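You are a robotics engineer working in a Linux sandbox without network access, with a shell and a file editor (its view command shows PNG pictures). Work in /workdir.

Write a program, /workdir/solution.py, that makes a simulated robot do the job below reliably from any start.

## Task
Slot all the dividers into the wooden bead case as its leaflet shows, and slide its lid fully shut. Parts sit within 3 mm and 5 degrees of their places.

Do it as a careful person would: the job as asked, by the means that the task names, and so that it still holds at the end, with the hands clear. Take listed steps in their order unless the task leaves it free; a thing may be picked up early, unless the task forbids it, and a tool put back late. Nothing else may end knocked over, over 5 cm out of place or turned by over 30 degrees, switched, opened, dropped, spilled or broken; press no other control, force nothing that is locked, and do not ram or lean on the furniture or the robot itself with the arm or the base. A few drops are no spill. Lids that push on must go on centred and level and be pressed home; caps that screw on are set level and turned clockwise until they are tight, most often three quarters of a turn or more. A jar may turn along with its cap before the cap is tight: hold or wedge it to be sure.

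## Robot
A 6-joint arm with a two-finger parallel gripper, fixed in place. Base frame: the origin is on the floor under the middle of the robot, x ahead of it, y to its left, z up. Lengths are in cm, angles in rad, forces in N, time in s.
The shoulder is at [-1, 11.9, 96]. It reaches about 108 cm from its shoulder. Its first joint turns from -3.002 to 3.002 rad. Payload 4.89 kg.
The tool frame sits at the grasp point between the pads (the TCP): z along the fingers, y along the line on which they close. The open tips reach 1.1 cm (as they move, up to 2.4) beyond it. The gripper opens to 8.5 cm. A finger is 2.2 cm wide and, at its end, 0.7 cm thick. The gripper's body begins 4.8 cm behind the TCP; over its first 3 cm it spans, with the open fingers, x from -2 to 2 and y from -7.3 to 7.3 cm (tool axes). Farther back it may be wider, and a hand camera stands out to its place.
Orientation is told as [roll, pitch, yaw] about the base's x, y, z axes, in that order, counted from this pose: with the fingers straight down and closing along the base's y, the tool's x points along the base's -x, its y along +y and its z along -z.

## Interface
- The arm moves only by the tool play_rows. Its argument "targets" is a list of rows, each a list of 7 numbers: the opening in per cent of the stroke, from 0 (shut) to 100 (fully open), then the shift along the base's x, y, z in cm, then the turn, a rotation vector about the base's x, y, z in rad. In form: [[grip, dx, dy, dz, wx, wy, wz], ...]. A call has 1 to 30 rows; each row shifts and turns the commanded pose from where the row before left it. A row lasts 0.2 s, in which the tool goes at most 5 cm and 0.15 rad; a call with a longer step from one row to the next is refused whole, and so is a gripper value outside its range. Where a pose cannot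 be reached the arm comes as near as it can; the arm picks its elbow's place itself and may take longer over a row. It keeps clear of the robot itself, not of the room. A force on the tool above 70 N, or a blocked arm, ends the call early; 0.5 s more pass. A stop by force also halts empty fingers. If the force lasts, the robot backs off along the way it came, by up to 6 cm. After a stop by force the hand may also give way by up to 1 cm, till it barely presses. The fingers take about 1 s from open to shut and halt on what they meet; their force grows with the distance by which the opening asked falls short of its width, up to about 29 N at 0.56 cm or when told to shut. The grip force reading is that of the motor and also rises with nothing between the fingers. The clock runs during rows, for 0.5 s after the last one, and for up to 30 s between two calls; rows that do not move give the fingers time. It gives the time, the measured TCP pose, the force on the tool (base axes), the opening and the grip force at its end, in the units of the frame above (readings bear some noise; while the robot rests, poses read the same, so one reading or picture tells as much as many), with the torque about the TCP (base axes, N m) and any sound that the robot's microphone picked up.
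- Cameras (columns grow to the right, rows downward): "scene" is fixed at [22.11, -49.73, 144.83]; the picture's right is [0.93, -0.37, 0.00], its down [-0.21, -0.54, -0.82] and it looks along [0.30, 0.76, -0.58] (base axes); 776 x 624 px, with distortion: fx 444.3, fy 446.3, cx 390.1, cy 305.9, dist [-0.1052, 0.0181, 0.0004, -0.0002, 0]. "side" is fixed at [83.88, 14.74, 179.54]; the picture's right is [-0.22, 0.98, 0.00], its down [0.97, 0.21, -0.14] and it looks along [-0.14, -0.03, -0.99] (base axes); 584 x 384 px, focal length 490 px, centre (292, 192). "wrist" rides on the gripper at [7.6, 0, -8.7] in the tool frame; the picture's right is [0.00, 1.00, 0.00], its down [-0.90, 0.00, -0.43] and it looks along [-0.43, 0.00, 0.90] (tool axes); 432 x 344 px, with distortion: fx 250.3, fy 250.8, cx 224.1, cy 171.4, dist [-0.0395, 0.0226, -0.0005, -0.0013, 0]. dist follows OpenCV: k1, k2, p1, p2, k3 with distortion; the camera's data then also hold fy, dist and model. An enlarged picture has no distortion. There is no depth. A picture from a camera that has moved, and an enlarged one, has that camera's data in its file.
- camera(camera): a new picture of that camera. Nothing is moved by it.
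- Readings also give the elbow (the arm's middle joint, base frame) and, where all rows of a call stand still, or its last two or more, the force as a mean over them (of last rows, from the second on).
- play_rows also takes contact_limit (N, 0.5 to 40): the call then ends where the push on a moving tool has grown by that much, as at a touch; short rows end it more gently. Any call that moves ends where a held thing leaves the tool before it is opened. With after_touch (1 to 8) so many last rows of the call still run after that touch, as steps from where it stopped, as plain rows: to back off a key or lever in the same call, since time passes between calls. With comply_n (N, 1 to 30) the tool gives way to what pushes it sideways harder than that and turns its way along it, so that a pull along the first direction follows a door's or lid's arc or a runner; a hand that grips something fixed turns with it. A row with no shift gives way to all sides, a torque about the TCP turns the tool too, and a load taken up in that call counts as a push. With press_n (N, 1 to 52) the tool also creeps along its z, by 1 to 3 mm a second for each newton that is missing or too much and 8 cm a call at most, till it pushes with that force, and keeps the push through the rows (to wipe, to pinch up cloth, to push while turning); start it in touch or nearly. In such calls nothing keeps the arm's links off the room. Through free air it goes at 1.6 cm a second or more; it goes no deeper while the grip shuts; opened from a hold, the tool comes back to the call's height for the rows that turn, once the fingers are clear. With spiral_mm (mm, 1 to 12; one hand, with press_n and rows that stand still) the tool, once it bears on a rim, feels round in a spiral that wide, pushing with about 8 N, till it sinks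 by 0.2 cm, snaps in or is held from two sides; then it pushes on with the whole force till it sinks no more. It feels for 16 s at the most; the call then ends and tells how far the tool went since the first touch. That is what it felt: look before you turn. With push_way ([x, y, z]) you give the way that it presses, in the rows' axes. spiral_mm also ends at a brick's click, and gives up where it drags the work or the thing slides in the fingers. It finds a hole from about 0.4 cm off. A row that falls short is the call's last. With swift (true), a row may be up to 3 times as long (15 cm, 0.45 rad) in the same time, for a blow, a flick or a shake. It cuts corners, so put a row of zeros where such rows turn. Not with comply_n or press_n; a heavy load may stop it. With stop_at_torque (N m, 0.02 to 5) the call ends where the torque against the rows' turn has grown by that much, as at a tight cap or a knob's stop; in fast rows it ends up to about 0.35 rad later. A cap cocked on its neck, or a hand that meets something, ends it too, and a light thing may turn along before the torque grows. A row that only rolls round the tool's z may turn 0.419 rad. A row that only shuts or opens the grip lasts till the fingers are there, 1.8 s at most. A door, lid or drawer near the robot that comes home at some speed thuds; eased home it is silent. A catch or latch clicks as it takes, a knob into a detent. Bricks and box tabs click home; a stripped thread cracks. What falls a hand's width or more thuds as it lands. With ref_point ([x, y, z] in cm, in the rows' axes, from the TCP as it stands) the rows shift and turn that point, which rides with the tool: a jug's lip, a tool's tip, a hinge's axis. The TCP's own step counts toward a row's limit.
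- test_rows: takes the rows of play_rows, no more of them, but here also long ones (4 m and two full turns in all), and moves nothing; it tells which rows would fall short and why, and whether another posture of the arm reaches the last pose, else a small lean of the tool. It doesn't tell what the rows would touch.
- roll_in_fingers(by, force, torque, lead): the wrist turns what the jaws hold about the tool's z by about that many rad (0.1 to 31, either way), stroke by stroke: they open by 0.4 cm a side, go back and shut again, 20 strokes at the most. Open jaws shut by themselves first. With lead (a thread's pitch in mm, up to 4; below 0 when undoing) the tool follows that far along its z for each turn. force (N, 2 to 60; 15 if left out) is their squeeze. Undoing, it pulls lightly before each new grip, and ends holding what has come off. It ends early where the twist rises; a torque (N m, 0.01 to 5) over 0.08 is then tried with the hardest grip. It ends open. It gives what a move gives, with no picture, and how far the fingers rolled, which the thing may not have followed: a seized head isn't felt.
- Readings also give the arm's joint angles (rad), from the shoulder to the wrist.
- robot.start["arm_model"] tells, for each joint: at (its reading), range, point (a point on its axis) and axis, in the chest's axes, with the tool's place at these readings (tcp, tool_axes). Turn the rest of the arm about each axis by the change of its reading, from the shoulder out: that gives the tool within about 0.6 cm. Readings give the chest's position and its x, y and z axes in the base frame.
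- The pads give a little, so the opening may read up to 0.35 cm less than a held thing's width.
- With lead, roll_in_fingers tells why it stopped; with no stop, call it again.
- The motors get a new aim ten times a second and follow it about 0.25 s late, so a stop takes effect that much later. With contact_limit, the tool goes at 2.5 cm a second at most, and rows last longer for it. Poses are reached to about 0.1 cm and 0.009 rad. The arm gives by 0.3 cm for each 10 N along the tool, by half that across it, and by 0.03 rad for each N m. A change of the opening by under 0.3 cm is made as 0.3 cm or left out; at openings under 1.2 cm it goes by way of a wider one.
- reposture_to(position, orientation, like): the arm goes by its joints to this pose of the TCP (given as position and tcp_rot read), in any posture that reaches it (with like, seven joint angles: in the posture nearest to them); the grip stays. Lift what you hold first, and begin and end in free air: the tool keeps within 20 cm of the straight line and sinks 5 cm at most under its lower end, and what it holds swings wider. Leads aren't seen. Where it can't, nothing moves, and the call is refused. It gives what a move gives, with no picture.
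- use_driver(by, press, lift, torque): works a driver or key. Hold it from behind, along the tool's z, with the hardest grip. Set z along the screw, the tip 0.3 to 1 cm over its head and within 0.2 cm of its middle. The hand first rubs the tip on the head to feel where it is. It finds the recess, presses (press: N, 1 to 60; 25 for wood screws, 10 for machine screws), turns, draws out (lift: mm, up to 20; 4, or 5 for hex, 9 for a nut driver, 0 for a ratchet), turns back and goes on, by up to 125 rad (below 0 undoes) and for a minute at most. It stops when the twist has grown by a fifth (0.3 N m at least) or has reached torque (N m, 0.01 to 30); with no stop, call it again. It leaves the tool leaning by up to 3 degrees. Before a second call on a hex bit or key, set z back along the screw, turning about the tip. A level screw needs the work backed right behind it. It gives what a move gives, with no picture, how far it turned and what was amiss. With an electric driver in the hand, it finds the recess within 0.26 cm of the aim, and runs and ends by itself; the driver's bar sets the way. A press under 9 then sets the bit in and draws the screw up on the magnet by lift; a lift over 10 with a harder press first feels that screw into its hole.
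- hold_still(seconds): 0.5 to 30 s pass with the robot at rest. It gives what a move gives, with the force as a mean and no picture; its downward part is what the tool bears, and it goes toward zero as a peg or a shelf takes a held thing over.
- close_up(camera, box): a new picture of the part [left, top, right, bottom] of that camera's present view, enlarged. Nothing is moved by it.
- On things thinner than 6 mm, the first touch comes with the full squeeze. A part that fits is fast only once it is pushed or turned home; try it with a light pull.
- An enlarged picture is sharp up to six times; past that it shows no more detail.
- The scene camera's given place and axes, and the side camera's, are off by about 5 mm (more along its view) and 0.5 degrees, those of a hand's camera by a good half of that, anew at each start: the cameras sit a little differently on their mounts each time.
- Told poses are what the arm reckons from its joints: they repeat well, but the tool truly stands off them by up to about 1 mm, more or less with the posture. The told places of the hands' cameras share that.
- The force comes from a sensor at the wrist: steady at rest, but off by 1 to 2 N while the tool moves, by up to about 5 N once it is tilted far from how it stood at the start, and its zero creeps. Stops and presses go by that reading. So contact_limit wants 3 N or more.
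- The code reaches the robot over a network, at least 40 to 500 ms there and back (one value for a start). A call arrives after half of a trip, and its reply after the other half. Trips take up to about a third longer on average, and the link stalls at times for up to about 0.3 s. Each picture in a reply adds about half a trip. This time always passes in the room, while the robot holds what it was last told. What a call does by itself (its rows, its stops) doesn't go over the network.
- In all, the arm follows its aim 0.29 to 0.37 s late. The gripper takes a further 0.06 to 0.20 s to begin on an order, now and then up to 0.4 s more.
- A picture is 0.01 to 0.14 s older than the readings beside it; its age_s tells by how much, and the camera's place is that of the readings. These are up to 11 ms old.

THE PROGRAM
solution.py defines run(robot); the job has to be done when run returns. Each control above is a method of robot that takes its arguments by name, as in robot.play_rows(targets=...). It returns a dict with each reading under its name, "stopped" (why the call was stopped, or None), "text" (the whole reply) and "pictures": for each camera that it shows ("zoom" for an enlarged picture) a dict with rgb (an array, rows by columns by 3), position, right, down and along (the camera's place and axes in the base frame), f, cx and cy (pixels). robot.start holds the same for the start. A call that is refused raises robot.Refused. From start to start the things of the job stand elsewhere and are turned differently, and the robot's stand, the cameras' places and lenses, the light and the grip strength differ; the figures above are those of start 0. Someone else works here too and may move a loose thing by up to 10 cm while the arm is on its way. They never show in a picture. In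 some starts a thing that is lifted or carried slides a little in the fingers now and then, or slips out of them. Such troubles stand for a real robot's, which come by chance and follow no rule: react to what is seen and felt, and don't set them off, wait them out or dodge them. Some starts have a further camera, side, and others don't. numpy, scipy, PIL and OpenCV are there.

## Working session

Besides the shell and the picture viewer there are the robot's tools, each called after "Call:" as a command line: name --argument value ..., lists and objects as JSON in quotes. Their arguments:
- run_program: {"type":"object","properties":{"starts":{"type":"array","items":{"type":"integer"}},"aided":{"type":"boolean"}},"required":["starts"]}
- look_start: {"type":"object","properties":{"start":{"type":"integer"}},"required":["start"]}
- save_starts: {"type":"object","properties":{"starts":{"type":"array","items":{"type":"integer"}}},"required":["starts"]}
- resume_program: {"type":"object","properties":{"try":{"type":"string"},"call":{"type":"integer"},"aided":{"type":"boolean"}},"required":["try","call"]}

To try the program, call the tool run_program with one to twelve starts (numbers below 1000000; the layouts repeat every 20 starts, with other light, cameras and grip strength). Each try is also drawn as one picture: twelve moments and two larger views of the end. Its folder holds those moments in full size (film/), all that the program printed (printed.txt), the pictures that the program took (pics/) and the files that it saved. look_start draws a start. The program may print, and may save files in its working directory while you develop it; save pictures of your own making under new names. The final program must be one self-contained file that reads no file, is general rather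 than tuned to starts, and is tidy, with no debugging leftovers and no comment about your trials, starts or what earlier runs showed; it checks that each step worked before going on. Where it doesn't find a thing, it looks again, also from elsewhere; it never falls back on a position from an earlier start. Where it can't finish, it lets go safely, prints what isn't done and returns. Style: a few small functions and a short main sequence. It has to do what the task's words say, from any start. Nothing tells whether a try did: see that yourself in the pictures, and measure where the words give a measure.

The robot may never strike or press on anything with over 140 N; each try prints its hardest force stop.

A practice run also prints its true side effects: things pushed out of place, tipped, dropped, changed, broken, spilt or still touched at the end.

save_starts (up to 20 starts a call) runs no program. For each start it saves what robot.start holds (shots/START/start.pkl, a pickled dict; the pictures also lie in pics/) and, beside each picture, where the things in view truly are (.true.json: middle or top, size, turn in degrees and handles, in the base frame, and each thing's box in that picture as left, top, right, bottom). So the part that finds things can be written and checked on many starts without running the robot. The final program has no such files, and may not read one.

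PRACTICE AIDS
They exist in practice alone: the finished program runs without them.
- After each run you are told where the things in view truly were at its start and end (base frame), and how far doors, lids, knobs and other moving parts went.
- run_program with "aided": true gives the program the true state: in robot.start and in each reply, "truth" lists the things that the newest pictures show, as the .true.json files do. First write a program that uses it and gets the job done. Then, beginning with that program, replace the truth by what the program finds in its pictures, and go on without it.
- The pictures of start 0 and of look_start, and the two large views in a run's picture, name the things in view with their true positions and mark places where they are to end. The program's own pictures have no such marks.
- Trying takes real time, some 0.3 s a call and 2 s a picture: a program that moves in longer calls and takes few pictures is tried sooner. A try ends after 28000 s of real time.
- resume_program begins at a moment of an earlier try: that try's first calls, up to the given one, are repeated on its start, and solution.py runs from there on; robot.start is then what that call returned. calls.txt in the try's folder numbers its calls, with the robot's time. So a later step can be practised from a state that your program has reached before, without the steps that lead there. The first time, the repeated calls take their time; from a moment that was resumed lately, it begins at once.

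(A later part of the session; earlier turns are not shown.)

```bash
cd /workdir && cat dev/vis.py
```

```text
"""Slots the dividers into the bead case, the long ones first, and slides the lid shut.

Everything is found with the hand's camera. Sizes are in cm and poses are 4 x 4 matrices. A thing's frame lies in the
middle of its underside, with x along its length; the case has its low wall at -y.
"""
from collections import namedtuple
from contextlib import suppress
from itertools import product

import cv2
import numpy as np
from numpy.linalg import inv, norm
from scipy.ndimage import gaussian_filter1d, label, map_coordinates
from scipy.spatial.transform import Rotation
from scipy.stats import qmc

Shape = namedtuple('Shape', 'name size material tint notches')
Fit = namedtuple('Fit', 'pose mount share counts error')
Pinch = namedtuple('Pinch', 'cost hand opening sink')


class Trouble(Exception):
    """A step didn't work out."""


# Poses

def frame(x=0., y=0., z=0., yaw=0., pitch=0., roll=0.):
    pose = np.eye(4)
    pose[:3, :3] = Rotation.from_euler('xyz', [roll, pitch, yaw]).as_matrix()
    pose[:3, 3] = x, y, z
    return pose


def carry(pose, points):
    return np.asarray(points, float) @ pose[:3, :3].T + pose[:3, 3]


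def raised(pose, height):
    return frame(z=height) @ pose


def distance(pose, other):
    return norm((pose - other)[:3, 3])


def angles(pose):
    return Rotation.from_matrix(pose[:3, :3]).as_euler('xyz')[::-1]


def yaw_of(pose):
    return np.arctan2(pose[1, 0], pose[0, 0])


def wrap(angle, period=2 * np.pi):
    return (angle + period / 2) % period - period / 2


def turned_like(pose, way):
    """The same place, turned by half a turn if that brings its x nearer to this direction."""
    return pose if pose[:3, 0] @ way >= 0 else pose @ frame(yaw=np.pi)


def outward(pose):
    """The level offset of a pose from the arm's first joint."""
    return np.r_[pose[:2, 3] - FIRST_JOINT, 0]


def radius(pose):
    return norm(outward(pose))


def azimuth(pose):
    return np.arctan2(*outward(pose)[1::-1])


# The kit

CASE = Shape('case', (19.8, 13.2, 4.2), 'wood', (1, -1, 0), ())
LONG = Shape('long divider', (17.9, 0.3, 2.8), 'teal', (-1, 0.5, 0.5), (-5.8, -2.9, 0, 2.9, 5.8))
SHORT = Shape('short divider', (11.9, 0.3, 2.8), 'orange', (1, -0.5, -0.5), (-1.9, 1.9))
HANDLE = Shape('lid', (4.8, 1.3, 1.6), 'wood', (1, -0.5, -0.5), ())
FLOOR, LEDGE = 0.4, 3.35        # tops of the case's floor and of its low wall
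RACK_FLOOR, COMBS = 0.6, 1.6    # tops of the rack's floor and of its combs
SHEET = 0.3                     # thickness of the lid
HANDLE_ON_LID = frame(0, -4.0, SHEET)
SHUT = -4.3                     # y of the shut lid's handle in the case
LEAFLET_HEIGHT, LEAFLET_LEAN = 30, 0.2
SLOTS = ([(LONG, frame(0, y, FLOOR)) for y in (1.9, -1.9)] +
         [(SHORT, frame(x, 0, FLOOR, np.pi / 2)) for x in (-5.8, 5.8, -2.9, 2.9, 0)])

# The robot

FIRST_JOINT = 6, 0
REACH = 90.7                    # from the first joint, with the fingers straight down at the table
TIP = 2.38                      # shut fingertips below the TCP
STROKE = 8.52
AJAR = 15                       # opening, in per cent, that passes over a divider
CLEAR = 10.5                    # height of the TCP at which a divider passes over the case
GRIP = {LONG: frame(1.45, 0, -3.0), SHORT: frame(0.4, 0, -3.0), HANDLE: frame(0, 0, -TIP - 0.3)}
HAND_OUTLINE = [(x, side * y, 7) for x, y in ((-10, 2), (-2, 7), (2, 7), (6, 2)) for side in (1, -1)]
WRIST_OUTLINE = [(-4.2, y, 19) for y in (-18, -12, -6)]    # from the TCP, with x along the arm

LEVEL = 2, 2, 0, 0.1, 0, 0      # slack of a fit for a thing that stands level at a known height
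HALF_TURN = np.radians(np.arange(0, 180, 4))


# Pictures and maps

def table_colour(rgb):
    rgb = cv2.blur(rgb.astype(np.float32), (5, 5)).reshape(-1, 3) + 2
    rgb = rgb[(rgb[:, 1] > 50) & (rgb[:, 2] < rgb[:, 1])]
    green = rgb[:, 1] / (rgb[:, 0] + rgb[:, 2] / 2)
    return np.median(rgb[green > np.percentile(green, 82)], axis=0)


def classes(rgb):
    """Masks of the materials, in colours that are scaled so that the table is grey. The clear lid shows as haze."""
    red, blue = (np.log((rgb[..., i] + 2) / (rgb[..., 1] + 2)) for i in (0, 2))
    lit = rgb.max(axis=-1) > 25
    table = lit & (abs(red - 0.02) < 0.11) & (abs(blue) < 0.13)
    return {'table': table,
            'background': table | (lit & (red > 0) & (blue > -0.05)),
            'white': lit & (red > 0.13) & (red < 0.34) & (blue > 0.03),
            'wood': lit & (red > 0.27) & (red < 0.58) & (blue < -0.12) & (blue > -0.62),
            'haze': np.clip(blue, -0.02, 0.08) * 12 * (abs(red) < 0.13),
            'faint teal': np.clip((-red - 0.1) / 0.3, 0, 1),
            'faint orange': np.clip((red - 0.45) / 0.25, 0, 1) * (blue < -0.25),
            'teal': (red < -0.3) * np.clip(rgb @ LONG.tint / 60, 0, 1),
            'orange': ((red > 0.54) & (blue < -0.3)) * np.clip(rgb @ SHORT.tint / 100, 0, 1)}


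class View:
    """A picture of the hand's camera, with the pose of the hand that took it."""

    def __init__(self, picture, hand, white, mount):
        self.rgb = picture['rgb'] * (100 / white)
        self.hand, self.mount = hand, mount
        self.told = np.eye(4)
        self.told[:3] = np.transpose([picture[k] for k in ('right', 'down', 'along', 'position')])
        self.focal = np.array([picture['f'], picture.get('fy', picture['f'])])
        self.centre = np.array([picture['cx'], picture['cy']])
        self.dist = np.zeros(5) if picture.get('dist') is None else picture['dist']

    @property
    def camera(self):
        return self.told @ self.mount

    def pixels(self, points, camera=None):
        local = carry(inv(self.camera if camera is None else camera), points)
        x, y = (local[..., i] / np.maximum(local[..., 2], 0.1) for i in (0, 1))
        k1, k2, p1, p2, k3 = self.dist
        r = np.minimum(x * x + y * y, 2)
        gain = 1 + r * (k1 + r * (k2 + r * k3))
        bent = (x * gain + 2 * p1 * x * y + p2 * (r + 2 * x * x), y * gain + 2 * p2 * x * y + p1 * (r + 2 * y * y))
        return np.stack(bent, axis=-1) * self.focal + self.centre

    def shows(self, pixels):
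        """Which pixels lie in the picture and clear of the nearly shut fingers."""
        x, y = np.moveaxis((pixels - self.centre) / self.focal, -1, 0)
        fingers = (y > 0.05) & (abs(x + 0.03) < np.maximum(0.25, 1.75 * (y - 0.15)))
        return ((pixels >= 1) & (pixels <= np.array(self.rgb.shape[1::-1]) - 2)).all(axis=-1) & ~fingers

    def colours(self, pixels):
        where = [pixels[..., 1] - 0.5, pixels[..., 0] - 0.5]
        return np.stack([map_coordinates(self.rgb[..., i], where, order=1, mode='nearest') for i in range(3)], axis=-1)

    def plan(self, points):
        """The materials at these points of the room; nothing is set where they don't show."""
        pixels = self.pixels(points)
        seen = self.shows(pixels)
        return {name: 1. * mask * seen for name, mask in dict(classes(self.colours(pixels)), seen=True).items()}

    def evidence(self, shape, known):
        """A picture that is positive where the thing's colour shows and no known thing accounts for it,
        and negative where another colour shows."""
        covered = np.zeros(self.rgb.shape[:2], np.uint8)
        box = np.array(list(product((-0.5, 0.5), (-0.5, 0.5), (0, 1)))) * np.add(shape.size, (0.4, 0.4, 0.1))
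        for pose in known:
            corners = self.pixels(carry(pose, box)).clip(-9999, 9999).astype(np.int32)
            cv2.fillConvexPoly(covered, cv2.convexHull(corners), 1)
        shown = self.shows(np.dstack(np.indices(covered.shape)[::-1]))
        return np.float32(np.where(classes(self.rgb)[shape.material] > 0.15, 1. - covered, -0.7) * shown)

    def sample(self, image, points):
        return cv2.remap(image, np.float32(self.pixels(points) - 0.5), None, cv2.INTER_LINEAR)


def grid(centre, z, half, cell):
    steps = np.arange(-round(half / cell), round(half / cell) + 1) * cell
    return np.stack(np.broadcast_arrays(centre[0] + steps[:, None], centre[1] + steps, z), axis=-1)


def patch(half_x, half_y):
    """Points that cover a level rectangle."""
    return np.mgrid[-1:1:29j, -1:1:15j, :1].reshape(3, -1).T * (half_x, half_y, 0)


def block(half_x, half_y, hole=(0, 0), at=(0, 0)):
    """The zone of a rectangle, with or without a hole."""
    def zone(x, y):
        x, y = abs(x - at[0]), abs(y - at[1])
        return (x <= half_x) & (y <= half_y) & ~((x < hole[0]) & (y < hole[1]))
    return zone


def within(points, pose, half_x, half_y):
    local = carry(inv(pose), points)
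    return block(half_x, half_y)(local[..., 0], local[..., 1])


def opened(mask, size):
    return cv2.morphologyEx(mask.astype(np.uint8), cv2.MORPH_OPEN, np.ones((size, size))) > 0


def closed(mask, size):
    return cv2.morphologyEx(mask.astype(np.uint8), cv2.MORPH_CLOSE, np.ones((size, size))) > 0


def large_parts(mask, area):
    labels = label(mask)[0]
    return mask & (np.bincount(labels.ravel())[labels] > area)


def search(points, layers, yaws, reach):
    """Best level poses for a pattern, as (score, pose). A layer is a map and the zone it is averaged on."""
    cell = points[1, 0, 0] - points[0, 0, 0]
    around = grid((0, 0), 0, reach, cell)
    best, turn = np.full(points.shape[:2], -np.inf), np.zeros(points.shape[:2])
    for yaw in yaws:
        local = carry(frame(yaw=-yaw), around)
        score = 0
        for image, zone in layers:
            kernel = np.float32(zone(local[..., 0], local[..., 1]))
            score += cv2.filter2D(np.float32(image), -1, kernel / kernel.sum(), borderType=cv2.BORDER_CONSTANT)
        turn[score > best] = yaw
        best = np.maximum(best, score)
    peaks = np.argwhere(best >= cv2.dilate(best, np.ones((2 * round(2 / cell) + 1,) * 2)))
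    peaks = sorted(map(tuple, peaks), key=lambda at: -best[at])[:12]
    return [(best[at], frame(*points[at], turn[at])) for at in peaks]


# Measuring a thing in pictures

def outline(shape, eye):
    """Points on the outline of a box as seen from eye, with directions along and out of it."""
    size = np.array(shape.size)
    ends = np.array([[-0.5, -0.5, 0], [0.5, 0.5, 1]]) * size
    facing = [eye < ends[0], eye > ends[1]]
    found = []
    for (along, a, b), i, j in product(((0, 1, 2), (1, 2, 0), (2, 0, 1)), (0, 1), (0, 1)):
        if facing[i][a] != facing[j][b]:
            count, margin = int(np.clip(size[along] / 0.25, 6, 50)), min(0.3, size[along] / 3)
            edge = np.zeros((3, count, 3))
            edge[0, :, along] = np.linspace(ends[0, along] + margin, ends[1, along] - margin, count)
            edge[0, :, a], edge[0, :, b] = ends[i, a], ends[j, b]
            edge[1, :, along], edge[2, :, a], edge[2, :, b] = 1, 2 * i - 1, 2 * j - 1
            found.append(edge)
    points, along, out = np.concatenate(found, axis=1)
    if shape is CASE:
        low = points[:, 1] < -5.6
        points[low, 2] = np.minimum(points[low, 2], LEDGE)
    return points, along, out


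def find_edges(view, shape, pose, mount, reach):
    """For each point of the outline: the pixel where the thing's colour ends, and whether there is one."""
    camera = view.told @ mount
    points, along, out = outline(shape, carry(inv(pose), camera[:3, 3]))
    at, ahead, beside = (view.pixels(carry(pose, points + 0.05 * d), camera) for d in (0, along, out))
    normal = (ahead - at)[:, ::-1] * (1, -1)
    normal *= (np.sign(np.sum(normal * (beside - at), axis=1)) / (norm(normal, axis=1) + 1e-9))[:, None]
    span = max(3., reach * view.focal[0] / distance(camera, pose))
    steps = np.arange(-span - 3, span + 3.1, 0.5)
    track = at[:, None] + steps[:, None] * normal[:, None]
    rgb = view.colours(track)
    fall = -gaussian_filter1d(rgb @ shape.tint, 1.6, axis=1, order=1) * view.shows(track)
    if shape is CASE:
        fall *= np.roll(classes(rgb)['background'], -6, axis=1)
    rows, peak = np.arange(len(at)), 6 + np.argmax((fall * (1 - 0.3 * abs(steps) / span))[:, 6:-6], axis=1)
    before, top, after = (fall[rows, peak + k] for k in (-1, 0, 1))
    shift = steps[peak] + 0.25 * np.clip((before - after) / np.minimum(before - 2 * top + after, -1e-6), -1, 1)
    shown = view.shows(at - 3 * normal) & view.shows(at + 3 * normal)
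    return points[shown], along[shown], normal[shown], (at + shift[:, None] * normal)[shown], (top > 1.5)[shown]


def fit(views, shape, pose, slack, reaches, mount_slack=(0,) * 6):
    """Lay the thing's outline on its edges in the views, looking for them within each of the reaches in turn.
    slack tells how far x, y, z, yaw, pitch and roll may be off; mount_slack tells the same for the camera."""
    slack = np.r_[slack, mount_slack]
    free = slack > 0

    def unpack(values):
        full = np.zeros(12)
        full[free] = values * slack[free]
        return pose @ frame(*full[:6]), views[0].mount @ frame(*full[6:])

    def misses(values):
        placed, mount = unpack(values)
        return np.concatenate([np.sum((view.pixels(carry(placed, points), view.told @ mount) - edge) * normal, axis=1)
                               + 99 * ~sharp for view, (points, _, normal, edge, sharp) in zip(views, edges)])

    values = np.zeros(free.sum())
    for reach in reaches:
        edges = [find_edges(view, shape, *unpack(values), reach) for view in views]
        sharp = np.concatenate([e[4] for e in edges])
        miss = misses(values)
        slope = np.stack([(misses(values + 0.01 * step) - miss) / 0.01 for step in np.eye(len(values))], axis=1)
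        change = np.zeros(len(values))
        for scale in np.geomspace(30 * reach, 0.3 + 2 * reach, 8):
            weighted = slope.T * sharp / (1 + ((miss + slope @ change) / scale) ** 2)
            change = -np.linalg.solve(weighted @ slope + np.eye(len(values)), weighted @ miss + values)
        values = values + change
    off = abs(misses(values))
    good = off < 1
    counts = np.concatenate([e[1] for e in edges])[good].sum(axis=0)
    return Fit(*unpack(values), good.sum() / max(len(good), 1), counts, np.mean(np.minimum(np.r_[off, 1], 1) ** 2))


def best_of(fits):
    return min(fits, key=lambda found: found.error)


def fit_lengthwise(view, shape, pose):
    """Slide a thing along itself to where its colour ends in the view, and there lay it on its outline."""
    x = np.arange(-2.5, 2.5, 0.05) - shape.size[0] / 2
    eye = carry(inv(pose), view.camera[:3, 3])
    pixels = view.pixels(carry(pose, np.c_[x, 0 * x, shape.size[2] * (x < eye[0])]))
    shown = pixels[:, 1] >= min(1, pixels[-19, 1])
    colour = np.log(view.colours(pixels[shown]) + 5) @ shape.tint
    end = np.argmax(np.cumsum(0.8 * np.median(colour[-15:]) - colour))
    shift = x[shown][end] + shape.size[0] / 2
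    return fit([view], shape, pose @ frame(shift if end else min(shift, 0)), (0.5, 0.1, 0, 0.01, 0, 0), (0.3, 0.15))


def locate(views, shape, known, rough, table):
    """The pose of the middle of a thing that lies anyhow: where it covers the most of its colour in all views."""
    size = np.array(shape.size)
    body = (qmc.Halton(3, scramble=False).random(100) - 0.5) * (size + 0.08)
    images = [view.evidence(shape, known) for view in views]
    random = np.random.default_rng(0)

    def cover(guesses):
        turns = Rotation.from_euler('xyz', guesses[:, :2:-1]).as_matrix()
        points = body @ turns.transpose(0, 2, 1) + guesses[:, None, :3]
        total = np.minimum(guesses[:, 2] - abs(turns[:, 2]) @ size / 2 - table + 0.1, 0) * 0.02
        for view, image in zip(views, images):
            ray = guesses[:, :3] - view.camera[:3, 3]
            area = abs(np.einsum('ni,nij->nj', ray, turns)) @ (size.prod() / size) / norm(ray, axis=1) ** 3
            total += area * view.sample(image, points).mean(axis=1)
        return total

    results = []
    for height, roll in product((1, 3.5), (0.3, np.pi / 2, -0.3)):
        mean = np.array([*rough[:2, 3], table + height, yaw_of(rough), 0, roll])
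        spread = np.diag([1, 1, 1, 0.1, 0.15, 0.35]) ** 2
        for _ in range(16):
            guesses = random.multivariate_normal(mean, spread, 300)
            best = guesses[np.argsort(-cover(guesses))[:30]]
            spread = 0.3 * spread + 0.7 * (best - mean).T @ (best - mean) / len(best)
            mean = best.mean(axis=0)
        results.append(mean)
    best = results[np.argmax(cover(np.array(results)))]
    return frame(*best[:5], wrap(best[5], np.pi))


def notch_contrast(views, shape, pose, heights):
    """How far the divider's colour fades at its notches, at these heights over the pose."""
    shifts = np.arange(-0.4, 0.41, 0.05)
    shift, notch, height, side = np.meshgrid(shifts, shape.notches, heights, (-0.5, 0, 0.5), indexing='ij')
    points = carry(pose, np.stack([shift + notch + side, 0 * shift, height], axis=-1))
    strength = np.maximum([view.colours(view.pixels(points)) @ shape.tint for view in views], 5)
    fade = 1 - strength[..., 1] / strength[..., ::2].min(axis=-1)
    return np.clip(fade, 0, 1).mean(axis=(0, 2, 3)).max()
```

```bash
cd /workdir && sed -n 1,480p dev/act.py
```

```text
# The arm and its surroundings

class Arm:
    """The robot. A pose of the hand has z up and x away from the camera when the fingers point down."""

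    def __init__(self, robot):
        self.robot, self.reading = robot, robot.start
        self.aim, self.opening = self.hand, AJAR
        self.mount, self.white = np.eye(4), None    # corrections of the camera's pose and of its colours

    @property
    def hand(self):
        return frame(*self.reading['position'], *self.reading['tcp_rot'][::-1])

    @property
    def gap(self):
        return self.reading['finger_gap']

    @property
    def holds(self):
        return self.opening == 0 and self.gap > 0.15

    def rows(self, goal, step):
        """Rows from the aim to the goal. The hand turns the way that keeps its wrist untwisted."""
        start, end = (np.r_[pose[:3, 3], angles(pose)] for pose in (self.aim, goal))
        for at in start, end:
            untwisted = np.arctan2(at[1] - 12, at[0] - FIRST_JOINT[0])
            at[3] = untwisted + wrap(at[3] - untwisted)
        count = int(max(norm((end - start)[:3]) / step, norm((end - start)[3:]) / min(0.13, step / 10))) + 1
        poses = [frame(*at) for at in np.linspace(start, end, count + 1)]
        self.aim = goal
        return [np.r_[self.opening, (b - a)[:3, 3], Rotation.from_matrix(b[:3, :3] @ a[:3, :3].T).as_rotvec()].tolist()
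                for a, b in zip(poses, poses[1:])]

    def move(self, *goals, step=3.5, **options):
        """Go through the goals in straight lines; tells whether nothing stopped the arm."""
        rows = [row for goal in goals for row in self.rows(goal, step)]
        rows = [row for row in rows if np.any(np.abs(row[1:]) > 1e-6)] or rows[:1]
        for first in range(0, len(rows), 30):
            self.reading = self.robot.play_rows(targets=rows[first:first + 30], **options)
            if self.reading['stopped'] or 'out of reach' in self.reading['text']:
                self.aim = self.hand
                return False
        return True

    def go(self, *goals, **options):
        if not self.move(*goals, **options):
            raise Trouble(self.reading['stopped'] or 'out of reach')

    def settle(self, goal, **options):
        """Go to the goal and take out what the arm misses it by."""
        self.go(goal, **options)
        for _ in range(4):
            shift = goal[:3, 3] - self.hand[:3, 3]
            turn = wrap(angles(goal) - angles(self.hand))
            shift[:2] *= np.hypot(*shift[:2]) > 0.06
            shift[2] *= abs(shift[2]) > 0.07
            turn *= abs(turn) > 0.0055
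            if not (shift.any() or turn.any()):
                return
            self.go(frame(*(self.aim[:3, 3] + 0.6 * shift), *(angles(self.aim) + 0.6 * turn)))

    def fingers(self, opening):
        self.opening = opening
        self.reading = self.robot.play_rows(targets=[[opening, 0, 0, 0, 0, 0, 0]])
        return self.gap

    def picture(self):
        return self.robot.camera(camera='wrist')['pictures']['wrist']

    def look(self):
        return View(self.picture(), self.hand, self.white, self.mount)


class Bench:
    """What is known of the table and of the things on it."""

    def __init__(self, arm):
        self.arm = arm
        self.z, self.views = None, []               # the table's height, and the last views of all of it
        self.front = self.wall = None               # maps of the space before the table, and of the leaflet
        self.leaflet = np.empty((0, 3))             # points of the leaflet at the table's height
        self.edge, self.back = -np.inf, np.inf      # x of the table's front and of the leaflet's foot
        self.case = self.handle = self.front_divider = None
        self.room = np.eye(4)                       # pose of the case at which there is room for the lid
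        self.rack = np.eye(4)
        self.drawn = np.zeros(3)                    # how far the rack has been drawn from its place
        self.standing = {LONG: [], SHORT: []}       # poses of the dividers in the rack
        self.seated = []                            # filled slots
        self.loose = False                          # the divider that is being fitted has left the rack
        self.held = None                            # its pose in the hand, while it is held as it should be
        self.misses, self.dice = 0, np.random.default_rng(0)

    def dividers(self):
        standing = [(shape, pose) for shape, poses in self.standing.items() for pose in poses]
        return standing + [(shape, self.case @ slot) for shape, slot in self.seated]

    def heights(self, points):
        """The level of the table, the case, the rack or a known divider at these points."""
        case = np.where(within(points, self.case, 8.8, 5.8), FLOOR, CASE.size[2]) * within(points, self.case, 9.9, 6.6)
        rack = np.where(within(points, self.rack, 3.2, 11), RACK_FLOOR, COMBS) * within(points, self.rack, 5.6, 10.8)
        dividers = [(pose[2, 3] + shape.size[2] - self.z) * within(points, pose, shape.size[0] / 2, 0.2)
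                    for shape, pose in self.dividers()]
        return self.z + np.max([case, rack, *dividers], axis=0)

    def above(self, at, height, yaw=0.):
        return frame(at[0], at[1], self.z + height, yaw)

    def facing(self, pose):
        """The same place, with the hand's camera on the side away from the leaflet."""
        nearest = min(self.leaflet - pose[:3, 3], key=norm, default=outward(pose)) * (1, 1, 0)
        return turned_like(pose, nearest / (norm(nearest) + 0.1) + 0.5 * outward(pose) / radius(pose))

    def intrusion(self, hand):
        """How far the hand or the wrist would reach into the leaflet."""
        along_arm = frame(*hand[:3, 3], azimuth(hand) - np.arcsin(13.4 / radius(hand)))
        offsets = np.vstack([carry(hand, HAND_OUTLINE), carry(along_arm, WRIST_OUTLINE)])[:, None] - self.leaflet
        x, y, z = np.moveaxis(offsets, -1, 0)
        return (x - LEAFLET_LEAN * z)[(abs(y) < 1) & (z < LEAFLET_HEIGHT)].max(initial=-np.inf)

    def travel(self, goal):
        """Go up, across in front of the leaflet and down to the goal.
        The hand doesn't turn among the tall things to the right of the case."""
        here = self.arm.aim
        top = max(min(here[2, 3], goal[2, 3]), self.z + CLEAR)
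        path = [frame(*pose[:2, 3], max(top, pose[2, 3]), yaw_of(pose)) for pose in (here, goal)]
        turns = abs(wrap(yaw_of(here) - yaw_of(goal))) > 0.4
        if turns or abs(here[1, 3] - goal[1, 3]) > 12:
            low = turns and top < self.z + 20
            pivot = here[0, 3], max(here[1, 3], self.case[1, 3]) if low else here[1, 3]
            route = (here[:2, 3], here), (pivot, here), (pivot, goal), (goal[:2, 3], goal)
            lane = self.edge + 15, self.back - 15
            path[1:1] = [frame(np.clip(x, *lane), y, top, yaw_of(pose)) for (x, y), pose in route]
        self.arm.go(*path, goal)

    def look_from(self, pose):
        """A view from this pose, or from as near to it as the arm's reach and the leaflet allow."""
        pose = frame(*outward(pose) * min(0, (REACH - 6) / radius(pose) - 1)) @ pose
        self.travel(frame(-max(0, self.intrusion(pose) + 2)) @ pose)
        return self.arm.look()

    def look_around(self, pose):
        """Views of a thing from both of its sides and from above."""
        over = self.above(pose[:2, 3], 21, yaw_of(pose))
        return [self.look_from(over @ frame(2, side)) for side in (-10, 10, 0)]

    def survey(self):
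        """Look over the table from three places, and map it."""
        arm, shots = self.arm, []
        arm.go(raised(arm.aim, max(0, 100 - arm.aim[2, 3])))
        for y in sorted((-20, 5, 30), reverse=bool(arm.aim[1, 3] > 5)):
            arm.go(frame(48, y, 113, pitch=-0.3))
            shots.append((arm.picture(), arm.hand))
        if arm.white is None:
            arm.white = table_colour(np.vstack([picture['rgb'] for picture, _ in shots]))
        self.views = [View(*shot, arm.white, arm.mount) for shot in shots]
        if self.z is None:
            self.z = min(np.arange(60, 90, 0.5), key=self.mismatch) - 1.5
        points, plan = self.chart(0)
        inside = np.cumsum(opened(plan['table'] > 0.5, 5), axis=0) > 0
        self.front = ~inside
        self.wall = inside & closed(large_parts(opened(inside & (plan['white'] > 0.5), 3), 100), 25)
        self.leaflet = points[self.wall]
        self.edge, self.back = (points[mask][:, 0].min(initial=np.inf) for mask in (inside, self.wall))

    def mismatch(self, z):
        """How much the survey's views disagree on where the table shows, if it is that high."""
        plans = [view.plan(grid((75, 0), z, 50, 1)) for view in self.views]
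        pairs = list(zip(plans, plans[1:] + plans[:1]))
        shown = np.array([(a['table'] + b['table']) * a['seen'] * b['seen'] for a, b in pairs])
        return np.sum(shown == 1) / (1 + np.sum(shown > 0))

    def chart(self, height):
        """Points at that height over the table, and the materials that the survey shows there."""
        points = grid((75, 0), self.z + height, 55, 0.5)
        plans = [view.plan(points) for view in self.views]
        count = np.maximum(sum(plan['seen'] for plan in plans), 1)
        return points, {name: sum(plan[name] for plan in plans) / count for name in plans[0]}


# The case

def is_case(found):
    return found.share > 0.55 and min(found.counts[:2]) >= 8 and found.counts.sum() >= 40


def case_candidates(points, plan):
    filling = np.maximum(plan['wood'], np.maximum(plan['teal'], plan['orange']))
    layers = [(plan['wood'] - plan['table'], block(9.6, 6.3, (7.6, 4.3))),
              (filling - plan['table'], block(8, 5)),
              (plan['table'], block(13, 9.7, (11.4, 8.1)))]
    return [raised(pose, -2) for score, pose in search(points, layers, HALF_TURN, 17)[:3] if score > 1.5]


def first_sight_of_case(bench):
    """A rough pose of the case, while the table's height isn't known yet."""
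    bench.z = None
    bench.survey()
    for pose in case_candidates(*bench.chart(2)):
        view = bench.look_from(bench.above(pose[:2, 3], 25))
        found = fit([view], CASE, pose, (2, 2, 2, 0.1, 0, 0), (3, 2, 1, 0.4))
        if found.share > 0.4:
            return found.pose
    raise Trouble('the case is not in sight')


def calibrate(bench):
    """Find the case, feel the height of its floor, and learn from it how the camera sits on the hand."""
    arm, rough = bench.arm, first_sight_of_case(bench)
    x, y, z = rough[:3, 3]
    arm.opening = 0
    arm.go(frame(x, y, z + 8))
    if arm.move(frame(x, y, z + 1.5), step=0.15, contact_limit=3):
        raise Trouble("the case's floor wasn't felt")
    bench.z = arm.hand[2, 3] - TIP - FLOOR
    arm.opening = AJAR
    arm.go(bench.above((x, y), 8))
    views = []
    for height, yaw, ahead in ((12, 0, -2), (17, 1.2, 1), (25, 0, 0), (17, -1.2, 1)):
        arm.go(bench.above((x, y), height, yaw) @ frame(ahead))
        views.append(arm.look())
    starts = [bench.above((x, y), 0, yaw_of(rough) + flip) for flip in (0, np.pi)]
    mount_slack = 0.4, 0.4, 0.4, 0.008, 0.008, 0.008
    found = best_of(fit(views, CASE, start, LEVEL, (1.5, 1, 0.6, 0.3, 0.2), mount_slack) for start in starts)
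    if not is_case(found) or abs(bench.z - z) > 1.5:
        raise Trouble('the views of the case disagree')
    bench.case, arm.mount = found.pose, found.mount


def track_case(bench, view, close=False):
    """Renew the case's pose from a view; tells whether it was near where it had been.
    A close view need not show much of the outline, if that agrees with the pose."""
    found = fit([view], CASE, bench.case, LEVEL, (1, 0.5, 0.2))
    agrees = close and found.share > 0.4 and found.counts.sum() >= 20 and distance(found.pose, bench.case) < 0.3
    if agrees or is_case(found):
        bench.case = found.pose
        return True
    return False


def find_case(bench):
    """Look for the case about where it was, from higher up each time."""
    for height, ahead in ((22, 0), (30, -4), (34, -10)):
        view = bench.look_from(bench.above(bench.case[:2, 3] + (ahead, 0), height))
        if track_case(bench, view):
            return
        points = grid(bench.case[:2, 3], bench.z + 2, 30, 0.5)
        for pose in case_candidates(points, view.plan(points)):
            found = fit([view], CASE, turned_like(pose, bench.case[:3, 0]), LEVEL, (2, 1, 0.5, 0.2))
            if is_case(found):
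                bench.case = found.pose
                return
    raise Trouble('the case is not in sight')


# Holding things

def ajar(shape):
    return (shape.size[1] + 1) / STROKE * 100


def grasp(arm, shape, pose):
    """Come down on a thing and shut the fingers; gives its pose in the hand."""
    goal = pose @ inv(GRIP[shape])
    arm.move(goal, step=0.5, contact_limit=4)
    if arm.hand[2, 3] > goal[2, 3] + 0.7 or abs(arm.fingers(0) - shape.size[1]) > 0.45 * shape.size[1]:
        arm.fingers(ajar(shape))
        raise Trouble(f'the fingers missed the {shape.name}')
    return frame(*(inv(arm.hand) @ pose)[:3, 3] * (1, 0, 1))


def in_hand(arm, view, shape, held):
    """The held thing's pose in the hand, as the view shows it."""
    if not arm.holds:
        raise Trouble(f'the {shape.name} has slipped out of the fingers')
    return inv(view.hand) @ fit_lengthwise(view, shape, view.hand @ held).pose


def true_up(arm, shape, rest, held, askew=False):
    """Press the held thing level on the case's rim, and so feel how deep it hangs in the fingers.
    If it has slid or was taken askew, take it anew there. Gives its pose in the hand."""
    for _ in range(3):
        arm.go(raised(rest @ inv(held), 2.6))
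        if arm.move(raised(arm.aim, -4.6), step=0.4, contact_limit=12):
            raise Trouble(f'the {shape.name} has slipped out of the fingers')
        pose = arm.hand @ held
        felt = inv(arm.hand) @ frame(*pose[:2, 3], rest[2, 3], yaw_of(pose), 0, angles(pose)[2])
        seen = in_hand(arm, arm.look(), shape, felt)
        if not askew and distance(seen, held) < 0.35 and distance(seen, GRIP[shape]) < 0.6:
            arm.go(raised(arm.aim, 1), step=1)
            return seen
        pose = arm.hand @ seen
        arm.fingers(ajar(shape))
        held, askew = grasp(arm, shape, frame(*pose[:3, 3], yaw_of(pose))), False
    raise Trouble(f'the {shape.name} keeps sliding in the fingers')


def shove(bench, start, way):
    """Bring the shut fingertips down to the start, beside a thing, and push it along."""
    arm = bench.arm
    arm.opening = 0
    bench.travel(bench.above(start[:2, 3], TIP + 6, yaw_of(start)))
    if arm.move(raised(start, TIP), step=0.3, contact_limit=3):
        arm.move(frame(*way) @ arm.aim, step=0.4, contact_limit=8)
        arm.go(frame(*-0.5 * way / norm(way)) @ arm.aim)


def free_spot(bench, shape, near, least_radius=0):
    """A place for a divider on the freest part of the table about near."""
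    points, plan = bench.chart(0)
    free = (plan['table'] > 0.5) & ~within(points, bench.case, 10, 7) & (points[..., 0] < bench.back - 2)
    reach = norm(points[..., :2] - FIRST_JOINT, axis=-1)
    allowed = (reach >= least_radius) & (reach < REACH - 4) & (points[..., 0] < bench.back - 7)
    layers = [(3 * (free - plan['haze'].clip(0)), block(shape.size[0] / 2 + 1.5, 3.5)),
              (free - 0.02 * norm(points - near[:3, 3], axis=-1), block(12, 7)),
              (9 * allowed, block(0.1, 0.1))]
    return bench.facing(search(points, layers, HALF_TURN[::3], 14)[0][1])


def set_down(bench, place):
    """Lower what the fingers hold onto the table there, and let go.
    A divider is leaned over, away from the tall things, so that it comes to lie flat."""
    arm = bench.arm
    lean = 0.6 * (arm.gap < 0.6)
    roll = np.copysign(lean, place[:3, 1] @ (2, -1, 0))
    bench.travel(bench.above(place[:2, 3], 9, yaw_of(place)) @ frame(roll=roll))
    arm.move(raised(arm.aim, -8), step=0.3, contact_limit=3)
    arm.go(raised(arm.aim, lean))
    arm.fingers((arm.gap + 1.2) / STROKE * 100)
    arm.go(arm.aim @ frame(z=4), step=1)


def let_go(bench):
    if bench.arm.holds and bench.case is not None:
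        set_down(bench, free_spot(bench, LONG, bench.case))


# Dividers in the rack

def find_rack(bench, shape):
    bench.survey()
    points, plan = bench.chart(2)
    colour = plan[shape.material] * ~within(points, bench.case, 12, 9) * ~bench.wall
    bench.front_divider = raised(search(points, [(colour, block(7, 7)), (colour, block(3, 3))], [0], 7)[0][1], -2)


def upright_dividers(bench, view, shape):
    """Rough poses of the dividers of this kind that the view shows in the rack, the nearest first."""
    half = shape.size[0] / 2
    points = grid(view.hand[:2, 3], bench.z + RACK_FLOOR + shape.size[2], 25, 0.15)
    colour = view.plan(points)['faint ' + shape.material] * ~within(points, bench.case, 10.4, 7.1)
    layers = [(colour, block(half, 0.16)), (-0.5 * colour, block(half + 1, 1.5, (half + 0.2, 1.1)))]
    poses = []
    for score, pose in search(points, layers, np.radians(np.arange(0, 180, 2)), half + 2):
        is_parallel = all(abs(pose[:3, 0] @ other[:3, 0]) > 0.98 for other in poses)
        if score > 0.35 and is_parallel and not any(within(pose[:3, 3], other, half, 2) for other in poses):
            poses.append(raised(pose, -shape.size[2]))
    return sorted(poses, key=radius)


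def sight_rack(bench, shape):
    """Look at the rack from straight over the nearest divider of this kind. The farthest of all marks its end."""
    for _ in range(4):
        if bench.front_divider is None:
            find_rack(bench, shape)
        view = bench.look_from(raised(bench.front_divider @ frame(2), 25))
        poses = upright_dividers(bench, view, shape)
        if not poses:
            bench.front_divider = None
            continue
        offset = inv(bench.front_divider) @ poses[0]
        bench.front_divider = bench.facing(poses[0])
        if abs(offset[0, 3]) < 1.5 and abs(offset[1, 3]) < 7 and abs(offset[1, 0]) < 0.2:
            other = SHORT if shape is LONG else LONG
            bench.standing = {shape: poses, other: upright_dividers(bench, view, other)}
            last = max(poses + bench.standing[other], key=radius)
            bench.rack = min((last @ frame(y=y, z=-RACK_FLOOR) for y in (-9, 9)), key=radius)
            return
    bench.standing[shape], bench.loose = [], True
    raise Trouble(f'no {shape.name} is in the rack')


def note_hidden(bench, views, shape):
    """Add the standing dividers that others hid from the view over the rack."""
    for view in views:
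        for pose in upright_dividers(bench, view, shape):
            is_known = any(within(pose[:3, 3], other, 6, 1.8) for other in bench.standing[shape])
            if within(pose[:3, 3], bench.rack, 3, 17) and not is_known:
                bench.standing[shape].append(pose)


def draw_rack(bench, shape):
    """Slide the rack nearer by the held divider, if the last of its kind is out of reach or behind the leaflet."""
    arm, last = bench.arm, bench.facing(bench.standing[shape][-1])
    across = arm.aim[:3, 1] * -np.sign(arm.aim[:3, 1] @ outward(last))
    for_reach = (REACH - radius(last)) * radius(last) / (across @ outward(last))
    length = min(max(for_reach, bench.intrusion(last @ inv(GRIP[shape])) + 0.6), 10 - norm(bench.drawn))
    if length > 0.3:
        drag = frame(*length * across)
        bench.rack, bench.drawn = drag @ bench.rack, bench.drawn + length * across
        bench.standing = {kind: [drag @ pose for pose in poses] for kind, poses in bench.standing.items()}
        arm.go(drag @ arm.aim, step=0.5, contact_limit=8)


def sight_empty_rack(bench):
    view = bench.look_from(raised(bench.facing(bench.rack), 28))
    points = grid(bench.rack[:2, 3], bench.z + 1, 28, 0.25)
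    plan = view.plan(points)
    body = (plan['seen'] - plan['table'] - plan['white']) * ~within(points, bench.case, 11, 8)
    layers = [(body, block(5.6, 10.8)), (-body, block(7.6, 12.8, (5.6, 10.8)))]
    bench.rack = raised(search(points, layers, HALF_TURN, 15)[0][1], -1)
    return bench.rack


def return_rack(bench):
    """Slide the empty rack back, if it has been drawn far."""
    for _ in range(3):
        if norm(bench.drawn) < 3:
            return
        before = sight_empty_rack(bench)
        near = before[:3, 1] * np.sign(before[:3, 1] @ bench.drawn)
        shove(bench, bench.facing(frame(*12.7 * near) @ raised(before, 0.25)), -near * (near @ bench.drawn + 1))
        bench.drawn += (sight_empty_rack(bench) - before)[:3, 3]
    if norm(bench.drawn) >= 3:
        print("Not done: the rack isn't back in its place.")


def take_divider(bench, shape):
    """Take the nearest divider of this kind from the rack; gives its pose in the hand."""
    arm = bench.arm
    sight_rack(bench, shape)
    pose = bench.facing(bench.standing[shape][0])
    arm.opening = AJAR
    bench.travel(raised(pose @ inv(GRIP[shape]), 4.2))
    view = arm.look()
    starts = [pose @ frame(y=1.4 * lean, roll=lean) for lean in (0, -0.13, 0.13)]
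    found = best_of(fit([view], shape, start, LEVEL, (1.2, 0.6, 0.3, 0.15)) for start in starts)
    found = fit_lengthwise(view, shape, found.pose)
    if found.share < 0.4 or found.counts[0] < 15:
        raise Trouble(f'the {shape.name} has moved')
    pose = frame(*carry(found.pose, (0, 0, 1.4))[:2], pose[2, 3], yaw_of(found.pose))
    arm.go(raised(pose @ inv(GRIP[shape]), 3))
    held = grasp(arm, shape, pose)
    bench.standing[shape].pop(0)
    bench.loose = True
    if bench.standing[shape]:
        draw_rack(bench, shape)
    arm.go(raised(arm.aim, 2), step=0.5)
    return held


# Dividers that have slipped out of the fingers

def find_loose(bench, shape):
    """Look for a divider that lies about: under the hand, then all over the table.
    Gives the pose of its middle, and views of it."""
    view = bench.look_from(bench.above(bench.arm.aim[:2, 3], 25))
    if not track_case(bench, view):
        bench.survey()
    known = [pose for kind, pose in bench.dividers() if kind is shape]

    def sighted(views, points):
        colour = np.mean([view.sample(view.evidence(shape, known), points).clip(0) for view in views], axis=0)
        colour *= points[..., 0] < bench.back + 10 * (points[..., 1] > bench.leaflet[:, 1].max(initial=-99))
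        layers = [(colour, block(shape.size[0] / 2, width)) for width in (0.3, 1.4)]
        score, pose = search(points, layers, HALF_TURN, 10)[0]
        return bench.facing(pose) if score > 0.4 else None

    rough = sighted([view], grid(view.hand[:2, 3], bench.z + 1.5, 30, 0.3))
    if rough is None:
        bench.survey()
        rough = sighted(bench.views, grid((75, 0), bench.z + 1.5, 55, 0.4))
    if rough is None:
        bench.loose = False
        raise Trouble(f'a {shape.name} is lost')
    views = bench.look_around(rough)
    if shape is LONG and within(rough[:3, 3], bench.rack, 16, 18):
        note_hidden(bench, views, SHORT)
```

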